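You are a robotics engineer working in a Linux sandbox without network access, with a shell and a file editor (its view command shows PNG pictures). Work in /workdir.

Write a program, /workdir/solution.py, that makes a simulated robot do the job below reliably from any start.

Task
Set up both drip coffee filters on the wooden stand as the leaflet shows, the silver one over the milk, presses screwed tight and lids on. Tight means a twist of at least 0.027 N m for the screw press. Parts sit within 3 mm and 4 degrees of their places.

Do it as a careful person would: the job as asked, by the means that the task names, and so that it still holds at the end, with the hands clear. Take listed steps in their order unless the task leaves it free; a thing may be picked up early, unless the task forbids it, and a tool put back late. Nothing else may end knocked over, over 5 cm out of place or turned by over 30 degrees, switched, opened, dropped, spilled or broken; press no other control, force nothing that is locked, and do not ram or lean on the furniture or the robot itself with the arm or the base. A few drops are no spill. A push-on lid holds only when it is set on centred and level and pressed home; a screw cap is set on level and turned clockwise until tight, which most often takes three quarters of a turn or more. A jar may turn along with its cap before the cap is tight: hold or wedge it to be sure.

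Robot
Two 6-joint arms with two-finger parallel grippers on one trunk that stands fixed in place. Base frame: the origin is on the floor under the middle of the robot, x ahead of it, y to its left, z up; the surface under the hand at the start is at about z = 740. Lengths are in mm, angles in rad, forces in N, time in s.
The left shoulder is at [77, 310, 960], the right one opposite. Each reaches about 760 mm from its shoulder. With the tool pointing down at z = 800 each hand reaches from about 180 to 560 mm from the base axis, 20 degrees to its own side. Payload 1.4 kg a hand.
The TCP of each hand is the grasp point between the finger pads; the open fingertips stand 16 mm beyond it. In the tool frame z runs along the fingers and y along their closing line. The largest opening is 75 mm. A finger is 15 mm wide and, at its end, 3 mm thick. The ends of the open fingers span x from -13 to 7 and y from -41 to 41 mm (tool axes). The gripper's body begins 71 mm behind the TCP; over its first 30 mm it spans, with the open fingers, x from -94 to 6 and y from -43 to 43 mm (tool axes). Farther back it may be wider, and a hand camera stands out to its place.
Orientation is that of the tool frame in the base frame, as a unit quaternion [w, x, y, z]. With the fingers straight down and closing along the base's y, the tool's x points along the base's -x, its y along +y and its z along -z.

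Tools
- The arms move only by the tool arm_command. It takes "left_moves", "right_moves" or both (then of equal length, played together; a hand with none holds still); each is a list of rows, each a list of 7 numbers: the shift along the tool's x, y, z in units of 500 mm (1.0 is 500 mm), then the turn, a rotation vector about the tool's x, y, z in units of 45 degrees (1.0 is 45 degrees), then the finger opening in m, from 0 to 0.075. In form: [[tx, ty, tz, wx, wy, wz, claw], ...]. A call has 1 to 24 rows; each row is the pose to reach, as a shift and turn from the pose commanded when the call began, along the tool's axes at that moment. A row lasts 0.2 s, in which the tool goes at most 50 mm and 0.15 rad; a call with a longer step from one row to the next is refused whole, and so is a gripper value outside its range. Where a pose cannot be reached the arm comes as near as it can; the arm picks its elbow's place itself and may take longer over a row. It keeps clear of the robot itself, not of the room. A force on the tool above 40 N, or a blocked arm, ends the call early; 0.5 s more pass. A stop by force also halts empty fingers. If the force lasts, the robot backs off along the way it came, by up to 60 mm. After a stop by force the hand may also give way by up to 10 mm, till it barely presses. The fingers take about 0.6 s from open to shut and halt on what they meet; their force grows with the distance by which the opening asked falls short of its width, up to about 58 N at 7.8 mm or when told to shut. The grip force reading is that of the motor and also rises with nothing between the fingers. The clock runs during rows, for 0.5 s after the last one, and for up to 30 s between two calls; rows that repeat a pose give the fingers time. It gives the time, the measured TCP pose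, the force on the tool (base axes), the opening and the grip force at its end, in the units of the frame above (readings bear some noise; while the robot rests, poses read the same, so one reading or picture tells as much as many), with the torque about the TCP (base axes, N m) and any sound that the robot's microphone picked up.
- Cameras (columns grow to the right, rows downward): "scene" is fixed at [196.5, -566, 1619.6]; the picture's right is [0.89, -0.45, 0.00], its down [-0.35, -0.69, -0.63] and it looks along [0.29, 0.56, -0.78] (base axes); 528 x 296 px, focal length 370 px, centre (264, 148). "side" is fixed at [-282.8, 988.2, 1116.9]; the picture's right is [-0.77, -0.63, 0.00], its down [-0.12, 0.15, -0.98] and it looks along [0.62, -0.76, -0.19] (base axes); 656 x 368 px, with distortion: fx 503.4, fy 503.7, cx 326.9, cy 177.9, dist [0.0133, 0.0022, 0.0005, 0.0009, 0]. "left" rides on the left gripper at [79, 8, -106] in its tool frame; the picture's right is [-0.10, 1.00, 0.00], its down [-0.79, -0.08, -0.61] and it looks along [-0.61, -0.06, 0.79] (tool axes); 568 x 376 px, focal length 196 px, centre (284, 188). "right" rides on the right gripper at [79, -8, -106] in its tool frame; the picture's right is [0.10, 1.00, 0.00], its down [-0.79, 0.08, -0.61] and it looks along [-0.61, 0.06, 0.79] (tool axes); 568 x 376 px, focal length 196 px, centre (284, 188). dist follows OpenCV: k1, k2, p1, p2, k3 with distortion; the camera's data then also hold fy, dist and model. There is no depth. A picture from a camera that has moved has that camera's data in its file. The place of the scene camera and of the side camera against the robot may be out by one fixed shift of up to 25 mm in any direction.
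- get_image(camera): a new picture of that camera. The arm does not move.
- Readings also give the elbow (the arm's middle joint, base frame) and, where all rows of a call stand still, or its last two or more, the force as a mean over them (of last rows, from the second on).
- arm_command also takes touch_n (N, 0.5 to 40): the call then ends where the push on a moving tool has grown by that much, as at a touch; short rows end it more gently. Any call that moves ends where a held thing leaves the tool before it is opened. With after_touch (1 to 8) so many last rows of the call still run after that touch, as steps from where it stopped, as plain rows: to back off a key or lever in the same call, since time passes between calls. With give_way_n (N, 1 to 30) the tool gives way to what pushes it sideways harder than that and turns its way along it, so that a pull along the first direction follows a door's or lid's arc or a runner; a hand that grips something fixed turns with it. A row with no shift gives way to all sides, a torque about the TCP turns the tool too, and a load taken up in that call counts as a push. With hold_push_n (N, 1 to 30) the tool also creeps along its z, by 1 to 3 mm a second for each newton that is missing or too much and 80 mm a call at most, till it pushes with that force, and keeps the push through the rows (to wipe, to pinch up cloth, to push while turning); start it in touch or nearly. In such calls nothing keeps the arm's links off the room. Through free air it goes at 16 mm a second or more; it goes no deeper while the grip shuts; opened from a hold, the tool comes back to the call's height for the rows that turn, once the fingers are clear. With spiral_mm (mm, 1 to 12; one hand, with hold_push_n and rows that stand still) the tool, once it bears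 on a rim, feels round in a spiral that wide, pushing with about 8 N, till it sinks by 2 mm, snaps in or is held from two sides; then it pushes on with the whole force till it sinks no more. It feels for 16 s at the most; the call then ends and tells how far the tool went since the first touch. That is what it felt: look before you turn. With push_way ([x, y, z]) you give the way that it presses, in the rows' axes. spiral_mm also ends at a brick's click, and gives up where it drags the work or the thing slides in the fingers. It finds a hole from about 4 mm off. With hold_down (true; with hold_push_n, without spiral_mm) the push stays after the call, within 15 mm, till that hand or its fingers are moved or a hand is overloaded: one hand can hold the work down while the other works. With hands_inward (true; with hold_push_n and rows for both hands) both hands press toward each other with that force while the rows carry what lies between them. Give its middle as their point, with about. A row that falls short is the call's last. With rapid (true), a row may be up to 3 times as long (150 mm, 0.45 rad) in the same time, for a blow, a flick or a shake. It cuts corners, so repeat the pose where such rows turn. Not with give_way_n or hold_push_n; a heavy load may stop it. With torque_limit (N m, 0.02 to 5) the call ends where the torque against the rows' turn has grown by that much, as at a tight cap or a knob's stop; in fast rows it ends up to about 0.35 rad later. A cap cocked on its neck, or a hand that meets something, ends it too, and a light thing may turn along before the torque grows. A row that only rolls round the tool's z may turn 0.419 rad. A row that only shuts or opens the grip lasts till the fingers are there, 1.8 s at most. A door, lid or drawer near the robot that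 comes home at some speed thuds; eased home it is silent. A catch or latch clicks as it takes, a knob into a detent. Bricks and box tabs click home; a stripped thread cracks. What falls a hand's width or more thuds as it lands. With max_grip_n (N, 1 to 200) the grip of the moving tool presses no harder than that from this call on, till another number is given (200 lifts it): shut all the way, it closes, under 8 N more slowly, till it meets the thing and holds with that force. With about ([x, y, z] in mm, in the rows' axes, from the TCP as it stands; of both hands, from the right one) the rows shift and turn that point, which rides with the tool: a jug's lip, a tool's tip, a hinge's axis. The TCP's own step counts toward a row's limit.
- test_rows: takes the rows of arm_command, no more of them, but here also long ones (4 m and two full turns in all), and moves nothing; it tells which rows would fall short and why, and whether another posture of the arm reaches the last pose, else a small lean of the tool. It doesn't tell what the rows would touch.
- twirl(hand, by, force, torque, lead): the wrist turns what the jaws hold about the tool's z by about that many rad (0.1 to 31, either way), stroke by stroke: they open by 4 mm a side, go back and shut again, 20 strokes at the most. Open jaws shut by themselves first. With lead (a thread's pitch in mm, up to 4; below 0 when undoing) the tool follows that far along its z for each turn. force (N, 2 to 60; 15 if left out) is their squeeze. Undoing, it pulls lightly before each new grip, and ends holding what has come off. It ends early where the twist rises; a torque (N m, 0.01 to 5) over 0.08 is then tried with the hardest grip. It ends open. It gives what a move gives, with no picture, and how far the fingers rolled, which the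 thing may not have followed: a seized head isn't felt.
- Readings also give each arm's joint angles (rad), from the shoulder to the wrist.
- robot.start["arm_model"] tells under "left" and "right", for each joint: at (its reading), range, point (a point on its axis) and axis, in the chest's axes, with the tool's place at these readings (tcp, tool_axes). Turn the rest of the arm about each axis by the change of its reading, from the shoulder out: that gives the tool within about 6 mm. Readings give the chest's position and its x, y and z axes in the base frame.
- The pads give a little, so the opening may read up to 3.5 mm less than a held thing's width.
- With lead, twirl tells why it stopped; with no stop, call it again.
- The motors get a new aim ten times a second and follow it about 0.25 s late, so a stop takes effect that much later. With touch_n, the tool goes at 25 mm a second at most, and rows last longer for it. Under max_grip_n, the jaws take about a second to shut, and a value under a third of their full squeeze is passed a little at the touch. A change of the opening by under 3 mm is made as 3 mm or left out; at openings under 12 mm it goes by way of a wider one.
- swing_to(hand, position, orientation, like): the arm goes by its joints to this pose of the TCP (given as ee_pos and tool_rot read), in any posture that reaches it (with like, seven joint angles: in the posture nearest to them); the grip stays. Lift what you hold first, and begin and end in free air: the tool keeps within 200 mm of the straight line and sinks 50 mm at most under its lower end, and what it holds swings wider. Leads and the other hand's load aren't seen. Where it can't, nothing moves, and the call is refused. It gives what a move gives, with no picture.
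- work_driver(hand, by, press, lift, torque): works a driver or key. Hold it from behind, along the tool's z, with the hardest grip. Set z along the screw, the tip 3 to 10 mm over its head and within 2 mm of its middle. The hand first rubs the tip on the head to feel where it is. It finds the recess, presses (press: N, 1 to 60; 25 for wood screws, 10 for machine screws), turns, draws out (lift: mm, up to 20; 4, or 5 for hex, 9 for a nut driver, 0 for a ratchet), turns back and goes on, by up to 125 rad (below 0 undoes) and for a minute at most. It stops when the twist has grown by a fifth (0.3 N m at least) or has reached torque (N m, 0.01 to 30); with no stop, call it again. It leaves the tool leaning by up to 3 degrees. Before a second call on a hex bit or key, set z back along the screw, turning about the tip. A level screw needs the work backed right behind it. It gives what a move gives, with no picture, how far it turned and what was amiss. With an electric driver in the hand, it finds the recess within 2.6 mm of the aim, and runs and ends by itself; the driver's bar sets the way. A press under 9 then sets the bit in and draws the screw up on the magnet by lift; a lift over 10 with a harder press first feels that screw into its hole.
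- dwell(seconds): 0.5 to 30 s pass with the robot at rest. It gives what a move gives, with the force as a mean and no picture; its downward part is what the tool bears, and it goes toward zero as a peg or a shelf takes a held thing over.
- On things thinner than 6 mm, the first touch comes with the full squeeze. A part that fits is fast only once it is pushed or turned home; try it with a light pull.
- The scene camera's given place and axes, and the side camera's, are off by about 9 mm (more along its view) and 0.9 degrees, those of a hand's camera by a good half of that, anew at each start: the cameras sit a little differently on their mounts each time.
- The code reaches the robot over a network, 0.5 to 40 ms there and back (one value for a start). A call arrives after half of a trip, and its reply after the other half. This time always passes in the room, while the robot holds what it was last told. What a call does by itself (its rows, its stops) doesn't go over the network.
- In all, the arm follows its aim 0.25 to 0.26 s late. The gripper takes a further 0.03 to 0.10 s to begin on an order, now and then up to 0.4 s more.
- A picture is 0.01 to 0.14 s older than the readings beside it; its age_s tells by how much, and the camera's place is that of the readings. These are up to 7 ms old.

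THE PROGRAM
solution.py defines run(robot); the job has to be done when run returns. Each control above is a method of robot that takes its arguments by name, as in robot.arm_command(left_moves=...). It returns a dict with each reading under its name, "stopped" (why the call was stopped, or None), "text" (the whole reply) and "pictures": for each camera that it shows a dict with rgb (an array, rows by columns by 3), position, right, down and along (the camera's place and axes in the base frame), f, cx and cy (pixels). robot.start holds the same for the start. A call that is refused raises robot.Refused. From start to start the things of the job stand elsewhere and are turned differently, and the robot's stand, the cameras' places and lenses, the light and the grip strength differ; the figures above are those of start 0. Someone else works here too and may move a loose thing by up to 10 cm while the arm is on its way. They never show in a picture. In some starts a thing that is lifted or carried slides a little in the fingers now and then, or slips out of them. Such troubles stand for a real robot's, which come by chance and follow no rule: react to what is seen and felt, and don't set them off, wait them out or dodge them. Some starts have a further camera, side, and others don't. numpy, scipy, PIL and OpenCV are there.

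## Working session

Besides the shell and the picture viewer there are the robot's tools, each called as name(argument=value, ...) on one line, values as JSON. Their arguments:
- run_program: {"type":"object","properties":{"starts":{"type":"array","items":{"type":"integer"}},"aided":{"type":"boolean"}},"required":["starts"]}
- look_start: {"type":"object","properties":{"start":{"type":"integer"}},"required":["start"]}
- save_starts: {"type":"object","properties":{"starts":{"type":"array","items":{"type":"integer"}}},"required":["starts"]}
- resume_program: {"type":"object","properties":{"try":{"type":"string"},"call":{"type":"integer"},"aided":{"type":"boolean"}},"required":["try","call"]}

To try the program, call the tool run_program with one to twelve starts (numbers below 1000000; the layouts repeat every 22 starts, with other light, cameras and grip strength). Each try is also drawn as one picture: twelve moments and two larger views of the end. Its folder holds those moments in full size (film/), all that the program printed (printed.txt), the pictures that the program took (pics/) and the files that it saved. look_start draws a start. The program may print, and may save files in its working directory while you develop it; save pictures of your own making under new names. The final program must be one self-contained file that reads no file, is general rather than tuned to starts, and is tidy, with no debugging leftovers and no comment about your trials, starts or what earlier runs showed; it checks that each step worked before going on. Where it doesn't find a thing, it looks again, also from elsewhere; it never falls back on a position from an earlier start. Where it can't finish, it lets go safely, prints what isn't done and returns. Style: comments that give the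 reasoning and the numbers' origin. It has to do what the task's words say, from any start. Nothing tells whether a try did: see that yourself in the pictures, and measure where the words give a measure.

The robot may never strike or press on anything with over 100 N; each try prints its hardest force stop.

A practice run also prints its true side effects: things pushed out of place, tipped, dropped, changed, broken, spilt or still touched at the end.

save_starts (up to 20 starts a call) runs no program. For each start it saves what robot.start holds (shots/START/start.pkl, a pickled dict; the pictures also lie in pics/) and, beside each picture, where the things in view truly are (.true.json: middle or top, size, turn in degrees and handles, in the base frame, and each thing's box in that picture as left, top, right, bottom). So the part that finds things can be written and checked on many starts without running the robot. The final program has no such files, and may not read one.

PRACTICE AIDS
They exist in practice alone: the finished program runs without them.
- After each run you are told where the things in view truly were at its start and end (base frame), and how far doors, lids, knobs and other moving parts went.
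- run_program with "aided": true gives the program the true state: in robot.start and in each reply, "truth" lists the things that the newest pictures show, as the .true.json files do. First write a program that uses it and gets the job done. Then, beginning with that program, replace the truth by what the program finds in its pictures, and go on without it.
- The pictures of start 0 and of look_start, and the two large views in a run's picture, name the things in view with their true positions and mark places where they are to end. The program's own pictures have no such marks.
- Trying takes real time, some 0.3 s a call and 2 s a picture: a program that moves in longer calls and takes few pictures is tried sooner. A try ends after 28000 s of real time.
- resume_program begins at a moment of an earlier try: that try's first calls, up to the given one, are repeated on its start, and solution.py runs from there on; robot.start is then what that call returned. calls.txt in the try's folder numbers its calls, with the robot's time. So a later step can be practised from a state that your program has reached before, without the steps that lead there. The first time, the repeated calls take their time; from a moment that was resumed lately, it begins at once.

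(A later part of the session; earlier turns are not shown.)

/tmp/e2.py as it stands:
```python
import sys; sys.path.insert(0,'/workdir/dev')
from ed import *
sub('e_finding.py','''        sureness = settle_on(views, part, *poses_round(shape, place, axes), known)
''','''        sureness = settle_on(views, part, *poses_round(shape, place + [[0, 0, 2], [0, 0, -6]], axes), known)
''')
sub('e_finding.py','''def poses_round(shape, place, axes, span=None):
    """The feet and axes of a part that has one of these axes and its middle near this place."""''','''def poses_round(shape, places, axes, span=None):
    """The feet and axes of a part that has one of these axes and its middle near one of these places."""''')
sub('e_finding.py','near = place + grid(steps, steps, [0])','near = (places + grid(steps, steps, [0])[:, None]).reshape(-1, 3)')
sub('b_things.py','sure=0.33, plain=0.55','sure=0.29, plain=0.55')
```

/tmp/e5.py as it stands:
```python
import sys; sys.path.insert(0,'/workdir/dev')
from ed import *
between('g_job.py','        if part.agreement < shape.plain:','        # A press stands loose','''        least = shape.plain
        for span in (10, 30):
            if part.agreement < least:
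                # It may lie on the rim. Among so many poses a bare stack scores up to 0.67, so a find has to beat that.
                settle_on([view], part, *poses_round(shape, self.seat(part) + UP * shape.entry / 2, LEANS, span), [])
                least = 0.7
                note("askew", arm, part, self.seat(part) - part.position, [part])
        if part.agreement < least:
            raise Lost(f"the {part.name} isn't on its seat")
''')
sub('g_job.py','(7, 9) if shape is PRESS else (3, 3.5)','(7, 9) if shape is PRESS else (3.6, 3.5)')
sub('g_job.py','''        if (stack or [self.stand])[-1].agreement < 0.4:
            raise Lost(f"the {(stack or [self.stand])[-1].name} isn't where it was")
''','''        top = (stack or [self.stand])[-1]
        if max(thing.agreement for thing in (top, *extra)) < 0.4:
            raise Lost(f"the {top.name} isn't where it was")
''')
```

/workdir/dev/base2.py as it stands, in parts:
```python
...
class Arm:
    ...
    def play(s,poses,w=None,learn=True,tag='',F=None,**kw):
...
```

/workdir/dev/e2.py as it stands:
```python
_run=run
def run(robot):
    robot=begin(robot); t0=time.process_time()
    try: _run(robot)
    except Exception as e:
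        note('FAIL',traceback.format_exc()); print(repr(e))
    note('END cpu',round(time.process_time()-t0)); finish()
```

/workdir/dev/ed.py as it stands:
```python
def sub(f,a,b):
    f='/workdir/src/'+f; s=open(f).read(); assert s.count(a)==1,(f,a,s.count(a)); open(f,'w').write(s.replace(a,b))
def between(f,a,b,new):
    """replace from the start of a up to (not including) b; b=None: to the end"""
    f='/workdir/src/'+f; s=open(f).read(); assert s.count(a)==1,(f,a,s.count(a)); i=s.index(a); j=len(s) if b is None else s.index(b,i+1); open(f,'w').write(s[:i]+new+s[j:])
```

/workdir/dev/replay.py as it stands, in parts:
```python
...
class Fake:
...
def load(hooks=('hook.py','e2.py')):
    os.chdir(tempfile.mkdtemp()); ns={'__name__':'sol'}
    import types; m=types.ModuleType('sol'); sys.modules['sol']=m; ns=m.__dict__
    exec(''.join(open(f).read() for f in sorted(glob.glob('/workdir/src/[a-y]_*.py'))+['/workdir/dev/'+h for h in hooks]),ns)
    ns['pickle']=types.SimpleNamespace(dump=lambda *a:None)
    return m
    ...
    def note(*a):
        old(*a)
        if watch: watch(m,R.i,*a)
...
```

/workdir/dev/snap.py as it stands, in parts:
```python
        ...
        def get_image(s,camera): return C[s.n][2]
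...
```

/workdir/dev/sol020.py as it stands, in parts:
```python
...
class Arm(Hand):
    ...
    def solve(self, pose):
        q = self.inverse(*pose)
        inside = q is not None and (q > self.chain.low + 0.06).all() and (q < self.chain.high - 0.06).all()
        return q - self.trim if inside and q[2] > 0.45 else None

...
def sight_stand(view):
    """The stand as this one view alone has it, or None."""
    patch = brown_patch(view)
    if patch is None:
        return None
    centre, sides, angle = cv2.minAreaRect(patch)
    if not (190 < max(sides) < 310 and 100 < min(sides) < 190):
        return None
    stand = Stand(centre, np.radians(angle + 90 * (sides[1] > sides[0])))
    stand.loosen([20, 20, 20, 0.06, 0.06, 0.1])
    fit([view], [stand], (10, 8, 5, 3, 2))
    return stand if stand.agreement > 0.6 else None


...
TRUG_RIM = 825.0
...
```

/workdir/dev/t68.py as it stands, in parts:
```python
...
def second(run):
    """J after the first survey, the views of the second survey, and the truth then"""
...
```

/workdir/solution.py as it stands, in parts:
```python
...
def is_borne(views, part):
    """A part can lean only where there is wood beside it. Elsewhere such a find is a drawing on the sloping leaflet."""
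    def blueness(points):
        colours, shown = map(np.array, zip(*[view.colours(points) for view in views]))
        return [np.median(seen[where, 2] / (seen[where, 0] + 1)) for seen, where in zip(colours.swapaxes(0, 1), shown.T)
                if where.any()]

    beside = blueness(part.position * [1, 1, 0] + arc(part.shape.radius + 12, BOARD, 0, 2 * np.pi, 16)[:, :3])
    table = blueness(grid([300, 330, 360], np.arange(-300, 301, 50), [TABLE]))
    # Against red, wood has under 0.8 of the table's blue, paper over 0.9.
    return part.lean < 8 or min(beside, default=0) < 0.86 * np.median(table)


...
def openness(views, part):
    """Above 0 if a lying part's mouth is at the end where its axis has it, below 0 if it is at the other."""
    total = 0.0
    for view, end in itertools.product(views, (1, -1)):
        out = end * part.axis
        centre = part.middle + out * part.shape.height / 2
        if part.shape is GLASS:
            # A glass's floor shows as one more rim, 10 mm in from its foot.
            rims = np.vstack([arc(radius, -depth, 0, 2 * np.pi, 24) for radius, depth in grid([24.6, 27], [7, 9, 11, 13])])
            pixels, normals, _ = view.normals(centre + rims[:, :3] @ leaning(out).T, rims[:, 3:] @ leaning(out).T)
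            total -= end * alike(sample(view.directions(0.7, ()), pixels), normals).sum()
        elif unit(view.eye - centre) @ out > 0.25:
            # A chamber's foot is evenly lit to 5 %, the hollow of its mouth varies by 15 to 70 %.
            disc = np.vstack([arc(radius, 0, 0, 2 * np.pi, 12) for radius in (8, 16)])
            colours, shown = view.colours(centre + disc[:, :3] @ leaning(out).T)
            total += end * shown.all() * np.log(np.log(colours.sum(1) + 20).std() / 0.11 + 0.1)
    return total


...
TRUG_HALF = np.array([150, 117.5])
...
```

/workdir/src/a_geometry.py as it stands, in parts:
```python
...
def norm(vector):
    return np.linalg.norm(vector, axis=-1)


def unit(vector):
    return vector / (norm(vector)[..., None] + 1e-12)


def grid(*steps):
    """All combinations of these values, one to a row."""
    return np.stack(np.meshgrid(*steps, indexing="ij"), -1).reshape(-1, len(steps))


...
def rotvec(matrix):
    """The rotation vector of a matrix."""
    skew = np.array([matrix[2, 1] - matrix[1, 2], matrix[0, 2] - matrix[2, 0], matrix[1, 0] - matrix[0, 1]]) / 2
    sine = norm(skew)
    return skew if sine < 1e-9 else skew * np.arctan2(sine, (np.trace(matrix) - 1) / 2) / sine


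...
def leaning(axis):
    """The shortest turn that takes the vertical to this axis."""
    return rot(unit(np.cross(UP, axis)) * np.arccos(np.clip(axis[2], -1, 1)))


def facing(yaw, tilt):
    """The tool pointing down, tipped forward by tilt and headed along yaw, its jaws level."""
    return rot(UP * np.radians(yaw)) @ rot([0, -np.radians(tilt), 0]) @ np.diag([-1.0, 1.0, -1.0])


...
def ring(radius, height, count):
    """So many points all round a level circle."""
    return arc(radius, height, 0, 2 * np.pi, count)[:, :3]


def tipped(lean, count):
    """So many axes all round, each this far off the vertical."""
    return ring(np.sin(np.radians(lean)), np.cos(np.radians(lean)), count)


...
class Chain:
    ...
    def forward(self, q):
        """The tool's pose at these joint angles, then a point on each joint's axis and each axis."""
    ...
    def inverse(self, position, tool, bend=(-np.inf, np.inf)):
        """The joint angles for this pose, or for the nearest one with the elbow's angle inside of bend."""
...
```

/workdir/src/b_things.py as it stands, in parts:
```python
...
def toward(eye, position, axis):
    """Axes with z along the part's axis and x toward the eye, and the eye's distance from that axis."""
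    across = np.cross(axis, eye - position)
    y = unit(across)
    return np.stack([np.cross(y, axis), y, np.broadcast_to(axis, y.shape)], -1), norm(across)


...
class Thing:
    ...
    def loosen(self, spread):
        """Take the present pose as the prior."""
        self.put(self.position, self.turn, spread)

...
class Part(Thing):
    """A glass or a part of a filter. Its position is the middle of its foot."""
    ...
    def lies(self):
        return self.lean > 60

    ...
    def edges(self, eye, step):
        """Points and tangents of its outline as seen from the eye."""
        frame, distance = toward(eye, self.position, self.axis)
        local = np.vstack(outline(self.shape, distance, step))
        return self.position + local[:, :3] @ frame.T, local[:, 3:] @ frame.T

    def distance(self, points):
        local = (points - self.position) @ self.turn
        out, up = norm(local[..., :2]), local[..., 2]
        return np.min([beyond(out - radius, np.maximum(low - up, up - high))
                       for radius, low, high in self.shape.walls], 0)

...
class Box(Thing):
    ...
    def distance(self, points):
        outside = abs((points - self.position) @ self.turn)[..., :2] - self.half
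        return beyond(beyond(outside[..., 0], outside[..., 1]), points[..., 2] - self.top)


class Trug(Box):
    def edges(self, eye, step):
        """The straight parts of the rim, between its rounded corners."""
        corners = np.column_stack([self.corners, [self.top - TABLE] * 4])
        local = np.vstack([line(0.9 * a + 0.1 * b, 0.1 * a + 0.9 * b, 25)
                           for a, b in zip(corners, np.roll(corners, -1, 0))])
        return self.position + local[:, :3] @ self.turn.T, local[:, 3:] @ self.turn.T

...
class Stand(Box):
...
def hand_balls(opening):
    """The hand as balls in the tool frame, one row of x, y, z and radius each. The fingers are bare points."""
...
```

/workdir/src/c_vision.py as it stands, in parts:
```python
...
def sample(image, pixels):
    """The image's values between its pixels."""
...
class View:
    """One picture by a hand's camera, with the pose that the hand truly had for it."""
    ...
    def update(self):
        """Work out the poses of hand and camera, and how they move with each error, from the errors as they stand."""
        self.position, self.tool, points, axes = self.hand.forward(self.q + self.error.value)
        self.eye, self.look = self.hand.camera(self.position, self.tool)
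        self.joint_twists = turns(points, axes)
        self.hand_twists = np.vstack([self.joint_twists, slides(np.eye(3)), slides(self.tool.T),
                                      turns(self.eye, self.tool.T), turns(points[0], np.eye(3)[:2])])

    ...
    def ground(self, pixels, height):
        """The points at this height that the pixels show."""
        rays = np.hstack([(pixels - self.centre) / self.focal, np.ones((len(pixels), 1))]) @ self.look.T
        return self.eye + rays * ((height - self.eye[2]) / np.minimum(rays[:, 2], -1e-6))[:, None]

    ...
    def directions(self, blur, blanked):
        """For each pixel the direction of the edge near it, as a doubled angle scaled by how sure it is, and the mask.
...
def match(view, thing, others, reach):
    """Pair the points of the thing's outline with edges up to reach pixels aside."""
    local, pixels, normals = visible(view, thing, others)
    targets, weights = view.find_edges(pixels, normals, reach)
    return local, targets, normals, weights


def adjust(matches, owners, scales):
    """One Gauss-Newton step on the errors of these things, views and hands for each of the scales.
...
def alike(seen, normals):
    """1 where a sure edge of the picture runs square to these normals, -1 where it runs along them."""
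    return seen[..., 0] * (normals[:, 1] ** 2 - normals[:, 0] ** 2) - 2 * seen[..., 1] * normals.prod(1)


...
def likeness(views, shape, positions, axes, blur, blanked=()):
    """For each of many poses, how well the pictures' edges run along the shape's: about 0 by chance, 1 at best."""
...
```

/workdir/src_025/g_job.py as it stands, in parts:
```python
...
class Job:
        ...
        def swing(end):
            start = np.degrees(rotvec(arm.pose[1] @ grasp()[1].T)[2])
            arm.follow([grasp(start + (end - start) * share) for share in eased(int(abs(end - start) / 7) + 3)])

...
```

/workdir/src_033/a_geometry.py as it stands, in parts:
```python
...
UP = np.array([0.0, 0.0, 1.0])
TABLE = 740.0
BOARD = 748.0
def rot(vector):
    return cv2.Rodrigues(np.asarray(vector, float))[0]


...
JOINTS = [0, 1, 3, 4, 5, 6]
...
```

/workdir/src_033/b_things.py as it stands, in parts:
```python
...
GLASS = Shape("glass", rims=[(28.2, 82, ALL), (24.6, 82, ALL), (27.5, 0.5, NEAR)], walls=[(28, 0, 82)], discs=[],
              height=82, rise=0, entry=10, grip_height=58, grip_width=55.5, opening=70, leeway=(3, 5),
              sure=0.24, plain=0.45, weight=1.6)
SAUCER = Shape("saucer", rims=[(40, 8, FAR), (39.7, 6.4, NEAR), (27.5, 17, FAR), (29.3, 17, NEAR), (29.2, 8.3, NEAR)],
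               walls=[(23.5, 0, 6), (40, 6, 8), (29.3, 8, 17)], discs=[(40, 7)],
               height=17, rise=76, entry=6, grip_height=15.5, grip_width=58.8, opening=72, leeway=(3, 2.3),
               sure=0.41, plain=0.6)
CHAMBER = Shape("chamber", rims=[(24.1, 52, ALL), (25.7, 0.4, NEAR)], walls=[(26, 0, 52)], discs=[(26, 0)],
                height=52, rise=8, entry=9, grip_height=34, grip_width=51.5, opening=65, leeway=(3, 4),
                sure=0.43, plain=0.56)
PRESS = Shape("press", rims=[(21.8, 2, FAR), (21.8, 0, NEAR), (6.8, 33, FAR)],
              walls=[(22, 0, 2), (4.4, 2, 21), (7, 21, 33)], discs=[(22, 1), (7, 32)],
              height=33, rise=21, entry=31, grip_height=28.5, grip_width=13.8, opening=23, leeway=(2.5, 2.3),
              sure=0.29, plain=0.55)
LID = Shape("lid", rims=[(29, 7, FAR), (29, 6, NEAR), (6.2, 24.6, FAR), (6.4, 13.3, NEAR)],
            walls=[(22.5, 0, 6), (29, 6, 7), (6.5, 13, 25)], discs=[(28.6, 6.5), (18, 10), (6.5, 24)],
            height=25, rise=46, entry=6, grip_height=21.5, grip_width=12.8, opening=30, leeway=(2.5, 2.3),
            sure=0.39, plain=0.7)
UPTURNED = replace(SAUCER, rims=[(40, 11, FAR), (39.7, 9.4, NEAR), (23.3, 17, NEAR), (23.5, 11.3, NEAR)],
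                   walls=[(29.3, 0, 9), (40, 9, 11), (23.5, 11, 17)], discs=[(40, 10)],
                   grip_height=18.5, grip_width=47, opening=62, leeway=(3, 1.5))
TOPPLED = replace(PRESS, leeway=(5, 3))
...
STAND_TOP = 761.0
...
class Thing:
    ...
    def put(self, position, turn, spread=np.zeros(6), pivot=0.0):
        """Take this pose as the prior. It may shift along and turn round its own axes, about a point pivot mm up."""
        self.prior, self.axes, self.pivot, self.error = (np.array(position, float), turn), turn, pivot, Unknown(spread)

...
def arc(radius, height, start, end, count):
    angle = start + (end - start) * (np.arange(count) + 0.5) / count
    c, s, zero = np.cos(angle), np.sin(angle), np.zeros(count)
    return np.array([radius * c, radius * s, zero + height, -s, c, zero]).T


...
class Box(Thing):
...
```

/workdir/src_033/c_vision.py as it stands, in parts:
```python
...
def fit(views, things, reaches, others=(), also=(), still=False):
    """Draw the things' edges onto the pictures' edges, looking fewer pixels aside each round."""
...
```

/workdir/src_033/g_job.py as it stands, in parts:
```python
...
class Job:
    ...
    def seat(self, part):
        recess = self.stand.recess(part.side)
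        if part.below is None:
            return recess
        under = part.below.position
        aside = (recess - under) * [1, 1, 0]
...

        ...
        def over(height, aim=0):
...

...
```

```bash
cd /workdir; sed -i "s#glob.glob('/workdir/src/\[a-y\]_\*.py'))+#glob.glob(os.environ.get('SRC','/workdir/src')+'/[a-y]_*.py'))+#" dev/replay.py; grep -n SRC dev/replay.py | cut -c1-120; ls /tmp/cmds*; (SRC=/workdir/src_033 nohup sh -c "python dev/cmds.py ref 033_start9 e7.py; python dev/cmds.py ref 033_start4 e7.py" > /tmp/a.txt 2>&1 &)
cat > src/d_arm.py <<'EOF'


# ---------------------------------------------------------------------------------------------------------------------
# Moving a soft arm
# ---------------------------------------------------------------------------------------------------------------------

OPEN = 75.0
# The elbow's readings between which it is used: it is straight at 0.24, and past 2.72 the hand meets the upper arm.
ELBOW = np.array([0.33, 2.72])
# The first joint's reading beyond which the arm would swing into the trunk.
INWARD = 1.17
# The joints, as measured from how the readings trail the commands: their stiffness (N mm/rad), the angle by which
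# friction holds each back (for the shoulder more with each mm of reach), and the play between motor and link.
STIFFNESS = np.array([80, 80, 80, 10, 10, 10]) * 1000.0
FRICTION = np.array([3.6, 4.5, 5.5, 4.6, 5.0, 5.0]) / 1000
FRICTION_PER_REACH = np.array([0, 0.018, 0, 0, 0, 0]) / 1000
PLAY = np.array([2.2, 0, 0, 0.4, 0.7, 0.4]) / 1000


class Trouble(Exception):
    """A step went wrong in a way that a fresh look and another go may mend."""


class Stopped(Trouble):
    """The robot ended a move early."""


class Lost(Trouble):
    """A thing isn't where it was last seen."""


class Missing(Trouble):
    """A thing wasn't found from anywhere."""


def between(start, end, shares):
    """The poses at these shares of the straight way from one pose to another."""
    turn = rotvec(end[1] @ start[1].T)
    return [(start[0] + (end[0] - start[0]) * share, rot(turn * share) @ start[1]) for share in shares]


def gap(start, end):
    """The way between two poses in mm, with a turn counted at the 300 mm from the fingertips to the wrist."""
    return max(norm(end[0] - start[0]), 300 * norm(rotvec(end[1] @ start[1].T)))


def eased(count):
    """The shares of a way in so many steps, at half speed at its ends so that the soft arm doesn't swing."""
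    share = np.arange(1, count + 1) / count
    return share / 2 + (1 - np.cos(np.pi * share)) / 4


class Arm(Hand):
    """An arm that is told true poses, and works out the commands that get it there against its errors and friction."""

    def __init__(self, robot, name):
        super().__init__(robot.start, name)
        self.robot, self.reading = robot, robot.start
        self.command = self.q
        # Beside the robot, high over the table and out of the other arm's way.
        self.rest = np.array([270.0, 450 * self.side, 960]), facing(0, 10)
        self.opening = OPEN
        self.lift = 0.0           # the upward force that the hand is to exert
        self.droop = np.zeros(6)  # how far the commands have to lead the joints; learnt from each free move
        self.trim = np.zeros(6)   # the joints' errors near this pose, from the last picture
        # The part in the hand, its hold as last seen, and its hold when the jaws closed or it last slid.
        self.held = self.hold = self.grasp = None

    def read(self, key):
        return np.array(self.reading[f"{self.name}_{key}"])

    @property
    def motors(self):
        return self.read("joint angles")[JOINTS]

    @property
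    def q(self):
        return self.motors + self.play

    @property
    def pose(self):
        return self.forward(self.q + self.trim)[:2]

    @property
    def parked(self):
        return norm(self.pose[0] - self.rest[0]) < 40

    def bearing(self, point):
        """The yaw at which the shoulder sees this point."""
        x, y, _ = point - self.chain.points[0]
        return np.degrees(np.arctan2(y, x))

    def reaches(self, pose, margin=0.06):
        """Whether each joint keeps this many rad in hand there, for the corrections that the pictures will ask."""
        q = self.inverse(*pose)
        inside = (q > self.chain.low + margin).all() and (q < self.chain.high - margin).all()
        return inside and ELBOW[0] + 2 * margin < q[2] < ELBOW[1] - margin and q[0] < INWARD - margin

    def joints_for(self, pose):
        """The readings at which the hand comes nearest to this pose, which may be up to one row's length away."""
        q = np.clip(self.inverse(*pose, bend=ELBOW), self.chain.low + 0.01, self.chain.high - 0.01)
        if gap(self.forward(q), pose) > 50:
            raise Trouble(f"the {self.name} arm can't reach {pose[0].round()}")
        return q - self.trim

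    def send(self, commands, turned_at=None, **limits):
        """Run these joint commands as rows. turned_at is where each joint last changed its way, for its play."""
        links = self.q if turned_at is None else turned_at
        for some in (commands[first:first + 24] for first in range(0, len(commands), 24)):
            origin, axes = self.chain.forward(self.command)[:2]
            rows = [[*((position - origin) @ axes / 500).tolist(), *(rotvec(axes.T @ tool) / (np.pi / 4)).tolist(),
                     self.opening / 1000] for position, tool, *_ in map(self.chain.forward, some)]
            self.reading = self.robot.arm_command(**{self.name + "_moves": rows}, **limits)
            self.command = some[-1]
            self.play = np.clip(links - self.motors, -PLAY, PLAY)
            # The motors trail their command by 0.1 rad at the most, unless the robot has cut a row short.
            if self.reading["stopped"] or abs(self.command - self.motors).max() > 0.14:
                self.command, self.lift = self.motors, 0.0
                raise Stopped(f"the {self.name} arm was stopped: {self.reading['stopped'] or 'it fell short'}")

    def start_afresh(self):
        """Rows count from the robot's last command, which a stop leaves unknown. A swing on the spot sets it anew."""
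        command = self.motors
        self.reading = self.robot.swing_to(hand=self.name, position=self.read("ee_pos").tolist(),
                                           orientation=self.read("tool_rot").tolist(),
                                           like=self.read("joint angles").tolist())
        self.command, self.droop = command, np.zeros(6)

    def balance(self, q, lift):
        """The command that holds these joint angles while the hand exerts this lift, and the friction about it.

        Each joint gets its own share of the force. A command that merely lay lower would bend the wrist, which is
        eight times softer than the rest, and slide the hand forward."""
        position, _, points, axes = self.forward(q)
        torque = np.cross(axes, position - points)[:, 2] * lift
        return q + self.droop + torque / STIFFNESS, FRICTION + FRICTION_PER_REACH * norm((points[3] - points[0])[:2])

    def follow(self, poses, lift=None, free=True, **limits):
        """Go through these poses, a row each, while the lift changes to the one given. free: nothing is touched."""
        lifts = np.linspace(self.lift, self.lift if lift is None else lift, len(poses) + 1)[1:]
        commands, last, way, run = [self.command], self.q, np.zeros(6), np.zeros(6)
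        for pose, self.lift in zip(poses, lifts):
            q = self.joints_for(pose)
            # Keep track of each joint's way and of how far it has run that way, to half a step of its encoder.
            moves = abs(q - last) > 0.0009
            run = np.where(moves & (np.sign(q - last) != way), 0, run) + moves * abs(q - last)
            way, last = np.where(moves, np.sign(q - last), way), np.where(moves, q, last)
            # A joint that moves is led by its friction and play; one that is to stand is eased, so that it sticks.
            centre, friction = self.balance(q, self.lift)
            command = centre + np.where(way, way * (friction + PLAY), -self.play)
            # A row may be 50 mm or 0.15 rad long, which gap counts as 45.
            rows = int(gap(self.chain.forward(commands[-1]), self.chain.forward(command)) / 42) + 1
            commands += list(np.linspace(commands[-1], command, rows + 1)[1:])
        self.send(commands[1:] + commands[-1:], last - way * run, **limits)
        if free:
            # Joints stick and slip by 5 mrad, so what is left over after a shorter run says nothing about the droop.
            self.droop += (q - self.q) * np.interp(run, [0.003, 0.005, 0.2], [0, 0.25, 0.5])

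    def move(self, *stops, speed=30.0, **how):
        """Go straight from pose to pose, at about speed mm a row."""
        poses = [self.pose]
        for stop in stops:
            poses += between(poses[-1], stop, eased(int(gap(poses[-1], stop) / speed + 2.5)))
        self.follow(poses[1:], **how)

    def nudge(self, point, way):
        """Shift this point of the hand by a small level way with the wrist alone, whose steps are the finest."""
        q = self.q + self.trim
        points, axes = self.forward(q)[2:]
        step = np.zeros(6)
        step[3:5] = np.linalg.solve(np.cross(axes, point - points)[3:5, :2].T, way[:2])
        self.follow([self.forward(q + step * share)[:2] for share in (0.6, 1)], free=False)

    def grip(self, opening, **limits):
        """Ease the joints, so that the hand neither creeps on nor springs back, and then work the jaws."""
        self.send([self.balance(self.motors, self.lift)[0]])
        self.opening = opening
        self.send([self.command], **limits)

    def grips(self, shape):
        """Whether the jaws read this shape's width, give or take the 3.5 mm by which the pads may yield."""
        return abs(self.read("grip_width") - shape.grip_width) < 3.5

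    def look(self):
        picture = self.robot.get_image(camera=self.name)["pictures"][self.name]
        return View(self, picture, float(self.read("grip_width")))
EOF
cat > src/e_finding.py <<'EOF'


# ---------------------------------------------------------------------------------------------------------------------
# Finding things on the table
# ---------------------------------------------------------------------------------------------------------------------

# With the hand tipped as far as its camera lets it, the pads get this far from the shoulder's axis.
REACH = 750.0
# A part stands upright, or leans by up to 21 degrees where it overhangs a board's edge. The fit makes up the rest.
LEANS = np.vstack([UP, tipped(8, 6), tipped(16, 12)])
LYING = tipped(90, 36)
# How else each kind may come to rest after a fall. A press rests on the rims of its disc and knob, which differ by
# 15 mm in radius and lie 33 mm apart, so it points 23 degrees down.
FALLS = {GLASS: [(GLASS, LYING)], CHAMBER: [(CHAMBER, LYING)], PRESS: [(TOPPLED, tipped(113, 36))],
         SAUCER: [(UPTURNED, LEANS)], LID: []}
# How far a part is likely to lie from where a search has put it: along its axes (mm) and round them (rad).
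FIND_SPREAD = [5, 5, 3, 0.1, 0.1, 0]


def brown_patch(view):
    """The ground points round the largest patch of the stand's brown within the arms' common range, or None."""
    # Ratios don't mind the brightness. The table and the boards are less red than the stand, the red parts more.
    red, green, blue = cv2.blur(view.image, (3, 3)).transpose(2, 0, 1) + 1
    brown = (red > 1.24 * green) & (red < 2.2 * green) & (green < 1.65 * blue) & (red > 50) & (view.free > 0)
    brown = cv2.morphologyEx(brown.astype(np.uint8), cv2.MORPH_OPEN, np.ones((5, 5), np.uint8))
    patches = [view.ground(contour[:, 0] + 0.5, (TABLE + STAND_TOP) / 2)[:, :2].astype(np.float32)
               for contour in cv2.findContours(brown, cv2.RETR_EXTERNAL, cv2.CHAIN_APPROX_NONE)[0]]
    patches = [patch for patch in patches if norm(patch - [500, 0]).max() < 380]
    return max(patches, key=cv2.contourArea, default=None)


def rectangle(points):
    """The centre, the heading of the long side (rad), and the two sides of the least rectangle round these points."""
    centre, sides, angle = cv2.minAreaRect(points.astype(np.float32))
    return centre, np.radians(angle + 90 * (sides[1] > sides[0])), max(sides), min(sides)


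def sight_stand(view):
    """The stand as this one view alone has it, or None."""
    patch = brown_patch(view)
    if patch is None:
        return None
    # Its sides add to the patch, and a camera that is 6 degrees off stretches or shrinks it.
    centre, heading, length, width = rectangle(patch)
    if not (190 < length < 310 and 100 < width < 190):
        return None
    stand = Stand(centre, heading)
    stand.loosen([20, 20, 20, 0.06, 0.06, 0.1])
    fit([view], [stand], (10, 8, 5, 3, 2))
    return stand if stand.agreement > 0.6 else None


def calibrate(views, hands):
    """Find the stand, and with it, as a target of known size, the errors of these hands. Gives the stand or None."""
    sightings = [(view, stand) for view in views for stand in [sight_stand(view)] if stand]
    if len(sightings) < 2 or any(sum(view.hand is hand for view, _ in sightings) < 2 for hand in hands):
        return None
    heading = sightings[0][1].turn[:, 0]
    stand = Stand(np.median([seen.position[:2] for _, seen in sightings], 0), np.arctan2(heading[1], heading[0]))
    stand.loosen([50, 50, 0, 0, 0, 0.3])
    # Each view keeps the edges that it found for itself, but now they all have to belong to one and the same stand.
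    matches = []
    for view, seen in sightings:
        local, *found = match(view, seen, [], 2)
        matches.append((view, stand, local if seen.turn[:, 0] @ heading > 0 else local * [-1, -1, 1], *found))
    adjust(matches, [stand, *hands, *dict(sightings)], (30, 30, 10, 3, 1, 1))
    for view in views:
        view.update()
    fit(views, [stand], (6, 4, 2), also=[*hands, *views])
    return stand


def find_trug(views):
    """The blue trug as two boxes to keep off, its rim and the washing heaped up to 35 mm over that, or none."""
    cells = grid(np.arange(250, 850, 4), np.arange(-850, 850, 4), [TRUG_RIM])
    shown, blue = np.zeros((2, len(cells)))
    for view in views:
        colours, seen = view.colours(cells)
        shown += seen
        blue += seen & (colours[:, 2] > 1.25 * colours[:, 0]) & (colours[:, 1] > colours[:, 0])
    # Only what is truly at that height looks blue from everywhere. 200 cells are about a third of the rim.
    points = cells[(shown >= 3) & (blue == shown)]
    if len(points) < 200:
        return []
    centre, heading, _, _ = rectangle(points[norm(points - np.median(points, 0)) < 260, :2])
    # The near walls look blue at rim height too, so that is only a first guess, to be fitted to the rim's edges.
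    near = [view for view in views if norm(view.eye[:2] - centre) < 550]
    trugs = [Trug(centre + shift, heading, TRUG_HALF, TRUG_RIM) for shift in grid([-25, 0, 25], [-25, 0, 25])]
    for trug in trugs:
        trug.loosen([30, 30, 0, 0, 0, 0.2])
        fit(near, [trug], (14, 10, 6, 4, 2))
    trug = max(trugs, key=lambda trug: trug.agreement)
    return [Box(trug.position[:2], np.arctan2(trug.turn[1, 0], trug.turn[0, 0]), TRUG_HALF + margin, top)
            for margin, top in ((8, TRUG_RIM), (-20, TRUG_RIM + 35))]


def poses_round(shape, place, axes, span=None):
    """The feet and axes of a part with one of these axes and its middle near this place, or up to span mm from it."""
    # A lean shifts the middle of a tall part the more.
    steps = np.arange(-span, span + 1, 2.5) if span else np.linspace(-1, 1, 9) * (6 + shape.height / 8)
    near = place + grid(steps, steps, [0])
    near, axes = np.tile(near, (len(axes), 1)), np.repeat(axes, len(near), 0)
    return shape.foot(near, axes), axes


def settle_on(views, part, positions, axes, others):
    """Move the part to the likeliest of these poses and refine that. Gives the score of that find, 0 to 1."""
    best = likeness(views, part.shape, positions, axes, 1.2, others).argmax()
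    part.put(positions[best], leaning(axes[best]), FIND_SPREAD)
    fit(views, [part], (4, 2), others)
    return part.agreement * likeness(views, part.shape, part.position[None], part.axis[None], 0.7, others)[0]


def is_borne(views, part):
    """A part can lean only where there is wood beside it. Elsewhere such a find is a drawing on the sloping leaflet."""
    def blueness(points):
        colours, shown = map(np.array, zip(*[view.colours(points) for view in views]))
        return [np.median(seen[where, 2] / (seen[where, 0] + 1))
                for seen, where in zip(colours.swapaxes(0, 1), shown.T) if where.any()]

    beside = blueness(part.position * [1, 1, 0] + ring(part.shape.radius + 12, BOARD, 16))
    table = blueness(grid([300, 330, 360], np.arange(-300, 301, 50), [TABLE]))
    # Against red, wood has under 0.8 of the bare table's blue, paper over 0.9.
    return part.lean < 8 or min(beside, default=0) < 0.86 * np.median(table)


def silverness(views, part):
    """Above 0 for what belongs to the silver filter. The presses are alike, so the one farther left is taken for it."""
    if part.shape is PRESS:
        return part.position[1]
    ratios = []
    side = part.shape.height / 3
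    spots = np.array([[6, 0, 22], [25, 0, 14]] if part.shape is GLASS else [[10, -12, side], [10, 12, side]])
    for view in views:
        (first, second), shown = view.colours(part.position + spots @ toward(view.eye, part.position, part.axis)[0].T)
        if shown.all() and part.shape is GLASS:
            # Milk is a lit surface 22 mm up over a shaded wall (1.5 times as bright); an empty glass is nearly even.
            ratios.append(first.sum() / second.sum() / 1.33)
        elif shown.all():
            # Red paint gives 3 times as much red as green, steel about as much.
            ratios.append(1.8 * (first[1] + second[1]) / (first[0] + second[0]))
    return np.median(ratios) - 1 if ratios else 0.0


def openness(views, part):
    """Above 0 if a lying part's mouth is at the end where its axis has it, below 0 if it is at the other."""
    total = 0.0
    for view, end in itertools.product(views, (1, -1)):
        out = end * part.axis
        centre, axes = part.middle + out * part.shape.height / 2, leaning(out)
        if part.shape is GLASS:
            # A glass's floor shows as one more rim, about 10 mm in from its foot.
            rims = np.vstack([arc(radius, -depth, 0, 2 * np.pi, 24)
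                              for radius, depth in grid([24.6, 27], [7, 9, 11, 13])])
            pixels, normals = view.normals(centre + rims[:, :3] @ axes.T, rims[:, 3:] @ axes.T)
            total -= end * alike(sample(view.directions(0.7, ()), pixels), normals).sum()
        elif unit(view.eye - centre) @ out > 0.25:
            # A chamber's foot is evenly lit to 5 %, the hollow of its mouth varies by 15 to 70 %.
            colours, shown = view.colours(centre + np.vstack([ring(8, 0, 12), ring(16, 0, 12)]) @ axes.T)
            total += end * shown.all() * np.log(np.log(colours.sum(1) + 20).std() / 0.11 + 0.1)
    return total


def candidates(views, shape, axes, stand, known, clutter):
    """The score, the pose and the silverness of the likeliest finds of this shape on the views' side of the table."""
    def is_free(points):
        return np.all([thing.distance(points) > 0 for thing in known + clutter], 0)

    def in_reach(points):
        return norm((points - hand.chain.points[0])[..., :2]) < REACH

    # Try a place every 4 mm, which is some 2 pixels, and more coarsely for the long sides of what lies.
    lying = axes is not LEANS
    hand, step = views[0].hand, 4 + shape.height / 27 * lying
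    places = grid(np.arange(220, 810, step), hand.side * np.arange(-40, 560, step), [BOARD - 2])
    places[stand.distance(places) < 0, 2] = STAND_TOP
    places = places[in_reach(places) & is_free(places + 10 * UP)]
    on_board, on_table = 2 * UP, -6 * UP
    scores = np.max([likeness(views, shape, shape.foot(places + lift, axis), np.tile(axis, (len(places), 1)),
                              step / 3, known)
                     for axis, lift in (itertools.product(axes[::2], (on_board, on_table)) if lying else [(UP, 0)])], 0)
    # Then refine the best few, 30 mm apart. What lies has more look-alikes, in the straight edges of the boards.
    for _ in range(16 if lying else 5):
        place = places[scores.argmax()]
        scores[norm(places - place) < 30] = -1
        # On the bare table a part has nothing to lean on.
        starts = poses_round(shape, place + on_board, axes), poses_round(shape, place + on_table, axes if lying else [UP])
        score, part = max(((settle_on(views, part, *poses, known), part) for poses in starts for part in [Part("", shape)]),
                          key=lambda find: find[0])
        if in_reach(part.middle) and is_free(part.position + 10 * part.axis):
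            if lying:
                yield score, part, 0.0
            else:
                yield score * (1 if is_borne(views, part) else 0.5), part, silverness(views, part)


def find_parts(views, missing, stand, known, clutter, fallen):
    """Search for these parts, if so told also fallen over. Gives those that weren't found.

    The plainest kinds go first, and what is found is blanked out for the rest."""
    known, lost = list(known), []
    sides = [[view for view in views if view.hand.side == side] for side in (1, -1)]
    for kind in (SAUCER, LID, CHAMBER, PRESS, GLASS):
        wanted = [part for part in missing if part.kind is kind]
        if not wanted:
            continue
        pool = [entry for side in filter(None, sides) for shape, axes in [(kind, LEANS)] + FALLS[kind] * fallen
                for entry in candidates(side, shape, axes, stand, known, clutter)]
        # A place where the hand has come away empty counts less each time, so a look-alike can't hold the job up.
        tried, finds = [place for part in wanted for place in part.places_tried], []
        pool.sort(key=lambda entry: -entry[0] * 0.8 ** sum(norm(entry[1].middle - place) < 25 for place in tried))
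        # An upright saucer passes for an upturned one, but not the other way round.
        pool.sort(key=lambda entry: entry[1].shape is UPTURNED)
        for score, seen, silver in pool:
            # No two parts of a kind can have their middles within 40 mm.
            if score > kind.sure and all(norm(seen.middle - other.middle) > 40 for _, other in finds):
                finds.append((silver, seen))
        note("pool", kind.name, [round(float(e[0]), 2) for e in pool][:4], [round(float(f[0]), 2) for f in finds[:2]])
        # A find on the table is surer than one askew on a stack, so that one stands only if the table has too few.
        wanted = [part for part in wanted if len(finds) >= len(wanted) or not part.askew]
        if len(finds) < len(wanted):
            lost += wanted
            continue
        for part, (_, seen) in zip(wanted, sorted(finds[:len(wanted)], key=lambda find: -find[0])):
            if seen.lies and kind is not PRESS:
                # The outline of a lying tube is nearly the same either way round.
                turned = Part("", kind)
                settle_on(views, turned, *poses_round(kind, seen.middle - UP * kind.radius, [-seen.axis]), known)
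                seen = max(seen, turned, key=lambda way: openness(views, way))
            part.shape, part.askew = seen.shape, False
            part.put(seen.position, seen.turn, FIND_SPREAD)
            known.append(part)
    return lost
EOF
cat > src/f_planning.py <<'EOF'


# ---------------------------------------------------------------------------------------------------------------------
# Choosing holds and ways
# ---------------------------------------------------------------------------------------------------------------------

# The spot between the pads that is to meet a part: 5 mm short of the fingertips, so that these clear its flange.
PAD = np.array([2.5, 0.0, 11.0])
# An empty hand travels over the glasses. A part is carried low where the way is free, as a fall from there is harmless.
CRUISE = BOARD + GLASS.height + 10
CARRY = STAND_TOP + 25
# A press goes down by six turns of its 0.8 mm thread.
SINK = 5.0
# The hand's tilts against a standing part's axis. Straight down it reaches only 490 mm, at 50 degrees 690; beyond 75
# its camera, which hangs under the fingers, is on the table. What lies can be held at any angle.
TILTS = range(10, 76, 5)
ALL_TILTS = range(-145, 146, 5)
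# Held so, a part goes from lying to standing while the hand tips from 45 degrees one way to 45 the other.
RIGHTING = -45
# For what the wrist can't turn all the way: the holds to take it with, and the axes, past its tipping point, at which
# to let it go just over the table.
TOPPLING = {UPTURNED: ((-50, -45, 45, 50), tipped(108, 12)), TOPPLED: ((-90, -80, -70, 70, 80, 90), tipped(40, 12))}


def planned_hold(shape, tilt):
    """A hold is the part's foot and its axis in the tool frame. This one has the pads on the axis at grip height."""
    axis = facing(0, tilt)[2]
    return PAD - axis * shape.grip_height, axis


def upright(axis):
    """A held part's own axes in the tool frame: ahead, along the jaws' closing line, and up its axis."""
    across = unit([0, 1, 0] - axis[1] * axis)
    return np.array([np.cross(across, axis), across, axis]).T


def stance(hold, position, axis, yaw):
    """The tool's pose that has a part held so at this position and along this axis, the hand headed along yaw."""
    tool = leaning(axis) @ rot(UP * np.radians(yaw)) @ upright(hold[1]).T
    return position - tool @ hold[0], tool


def raised(pose, height):
    return pose[0] + UP * height, pose[1]


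def backed(pose, distance):
    """Drawn back halfway between straight up and along the fingers, which lifts the low camera as it goes."""
    return pose[0] + unit(UP - pose[1][:, 2]) * distance, pose[1]


def about(pose, point, angle):
    """The pose swung by this many degrees round the vertical through the point."""
    turn = rot(UP * np.radians(angle))
    return point + turn @ (pose[0] - point), turn @ pose[1]


def swung(start, end):
    """The degrees round the vertical from one pose to the other."""
    return np.degrees(rotvec(end[1] @ start[1].T)[2])


def part_balls(shape, hold):
    """A held part as small balls round its foot and round its top."""
    foot, axis = hold
    points = np.vstack([ring(shape.radius, 0, 12), ring(shape.walls[-1][0], shape.height, 12), np.zeros(3)])
    return np.hstack([foot + points @ leaning(axis).T, np.ones((len(points), 1))])


def clearances(poses, balls, obstacles, floor=BOARD):
    """For each pose, how near these balls of the hand come to the obstacles and, all but the fingers, to the floor."""
    points = np.array([position + balls[:, :3] @ tool.T for position, tool in poses])
    nearest = np.where(balls[:, 3] > 0, points[..., 2] - floor, np.inf)
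    for obstacle in obstacles:
        nearest = np.minimum(nearest, obstacle.distance(points))
    return (nearest - balls[:, 3]).min(1)


def strain(arm, poses, balls, obstacles, floor=BOARD):
    """What speaks against working through these poses: 0 is easy, 10 tight, infinity out of the question."""
    if not all(map(arm.reaches, poses)):
        return np.inf
    room = clearances(poses, balls, obstacles, floor).min()
    if room < 0:
        return np.inf
    # Things are known to about 5 mm, so 6 mm of room is tight. With the elbow under 1.2 rad the arm is so straight that
    # a short move outward takes big turns of shoulder and elbow, and ends erratically.
    return max(16 - room, 0) ** 2 / 10 + 25 * max(1.2 - arm.inverse(*poses[0])[2], 0)


def best_heading(arm, shape, hold, position, axis, obstacles, hover):
    """The strain and the yaw of the easiest way to have the part there, come down to it by hover mm, and draw back."""
    balls, floor, options = hand_balls(shape.opening), min(BOARD, position[2]), []
    for yaw in arm.bearing(position) + np.arange(-180, 180, 10):
        pose = stance(hold, position, axis, yaw)
        jaws = pose[1][:, 1]
        aside = abs((np.degrees(np.arctan2(-jaws[0], jaws[1])) - arm.bearing(position) + 180) % 360 - 180)
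        tilt = np.degrees(np.arccos(-pose[1][2, 2]))
        # The jaws have to be fairly level to pass round a part that rests on something; the wrist rolls 118 degrees.
        if abs(jaws[2]) < 0.4 and aside < 125 and tilt < 85:
            poses = [pose, raised(pose, hover), backed(pose, 35), backed(pose, 75)]
            # Best is a hand in line with its arm and at about 28 degrees, where its camera sees both foot and seat.
            awkwardness = aside / 30 + max(aside - 80, 0) / 4 + abs(tilt - 28) / 15 + max(tilt - 50, 0) / 5
            options.append((strain(arm, poses, balls, obstacles, floor) + awkwardness + 3 * abs(jaws[2]), yaw))
    return min(options, default=(np.inf, 0.0))


def route(arm, goal, obstacles):
    """The stops of the lowest way to the goal, up, across and down, that keeps 25 mm clear once it is under way."""
    def lifted(pose, height):
        """The pose raised to that height, and drawn in toward the shoulder as far as the arm needs for that."""
        inward = unit((arm.chain.points[0] - pose[0]) * [1, 1, 0])
        options = [(pose[0] + UP * (height - pose[0][2]) + inward * way, pose[1]) for way in range(0, 161, 8)]
        return pose if height <= pose[0][2] else next(filter(arm.reaches, options), options[0])

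    def along(stops):
        """A pose every 15 mm, without the first."""
        return [pose for a, b in zip(stops, stops[1:])
                for pose in between(a, b, np.linspace(0, 1, int(gap(a, b) / 15) + 2)[1:])]

    def reachable(poses):
        return all(arm.reaches(pose, margin=0.02) or gap(start, pose) < 20 for pose in poses)

    start, balls = arm.pose, hand_balls(max(arm.opening, arm.read("grip_width")))
    if arm.held:
        balls = np.vstack([balls, part_balls(arm.held.shape, arm.hold)])
    hang = -min((balls[:, :3] @ tool[2] - balls[:, 3]).min() for _, tool in (start, goal))
    lowest, options = (CARRY if arm.held else CRUISE) + hang, []
    # At 1080 mm even a held glass passes over a finished stack with room to spare.
    for height in np.arange(lowest, 1081, 10):
        ends = [lifted(start, height), lifted(goal, height)]
        stops = [start, *ends, goal]
        if reachable(ends) and not reachable(along(ends)):
            # Where the straight line runs into a joint's end, go across by the joints.
            stops[1:3] = [arm.forward(q)[:2] for q in np.linspace(*(arm.inverse(*end) for end in ends), 6)]
        poses = [start, *along(stops)]
        if reachable(poses):
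            # The ends may be close to things; from there the room has to grow by 0.4 mm for each mm of the way.
            room, points = clearances(poses, balls, obstacles, TABLE), np.array([pose[0] for pose in poses])
            wanted = np.minimum(room[0] + 0.4 * norm(points - start[0]), room[-1] + 0.4 * norm(points - goal[0]))
            shortfall = (np.minimum(wanted, 25) - room).max()
            options.append((shortfall + (height - lowest) / 30, [b for a, b in zip(stops, stops[1:]) if gap(a, b) > 1]))
            if shortfall <= 1:
                break
    if not options:
        raise Trouble(f"the {arm.name} arm has no way to {goal[0].round()}")
    note("route", round(min(option[0] for option in options)), len(options))
    return min(options, key=lambda option: option[0])[1] or [goal]


def widest_stroke(arm, tilt, position, obstacles):
    """The degrees through which the hand can turn a press at this position in one go, and the yaw to begin at."""
    yaws = arm.bearing(position) + np.arange(90, -91, -5)
    poses = [stance(planned_hold(PRESS, tilt), position, UP, yaw) for yaw in yaws]
    rooms = clearances([raised(pose, -SINK) for pose in poses], hand_balls(PRESS.opening), obstacles)
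    best, run = (0, 0.0), []
    for yaw, pose, room in zip(yaws, poses, rooms):
        # With its elbow straighter than 0.65 rad the arm no longer keeps to a circle.
        fits = room > 10 and arm.reaches(pose) and arm.reaches(backed(pose, 45)) and arm.inverse(*pose)[2] > 0.65
        run = run + [yaw] if fits else []
        best = max(best, (run[0] - yaw, run[0])) if run else best
    return best
EOF
```

```text
18:    exec(''.join(open(f).read() for f in sorted(glob.glob(os.environ.get('SRC','/workdir/src')+'/[a-y]_*.py'))+['/wor
/tmp/cmds_ref_033_start1.pkl
/tmp/cmds_ref_033_start9.pkl
```

```bash
cd /workdir; grep -h "^ELBOW\|^INWARD" src_0*/d_arm.py | uniq -c; cat dev/e5.py | head -30; ls runs/030*; head -c 1500 runs/030*/printed.txt
```

```text
      3 ELBOW = np.array([0.33, 2.72])
      1 INWARD = 1.17
      1 ELBOW = np.array([0.33, 2.72])
      1 INWARD = 1.17
      1 ELBOW = np.array([0.33, 2.72])
      1 INWARD = 1.17
def note(*a): pass
def run(robot):
    import pickle
    rng = np.random.default_rng(1); out = []
    for name in ('left', 'right'):
        arm = Arm(robot, name); n = 0; origin, axes = arm.chain.forward(arm.command)[:2]
        while n < 350:
            p = np.array([rng.uniform(230, 440), rng.uniform(-350, 350), rng.uniform(760, 950)])
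            pose = p, facing(arm.bearing(p) + rng.uniform(-125, 125), rng.uniform(-65, 75))
            if not arm.reaches(pose) or clearances([pose], hand_balls(70), [], TABLE)[0] < 0: continue
            n += 1; qs = np.linspace(arm.command, arm.inverse(*pose), 25)[1:]
            rows = [[*((p - origin) @ axes / 500).tolist(), *(rotvec(axes.T @ r) / (np.pi / 4)).tolist(), 0.07] for q in qs for p, r in [arm.chain.forward(q)[:2]]]
            try: t = robot.test_rows(**{name + '_moves': rows})['text']
            except robot.Refused as e: t = 'REFUSED ' + str(e)
            out.append((name, qs, t))
    pickle.dump((robot.start, out), open('t.pkl', 'wb'))
    print([t[:300] for _, _, t in out[:4]])
calls.txt
film
film.png
pics
printed.txt
solution.py
t.pkl
['every row is in reach', 'every row is in reach', 'every row is in reach', 'every row is in reach']
```

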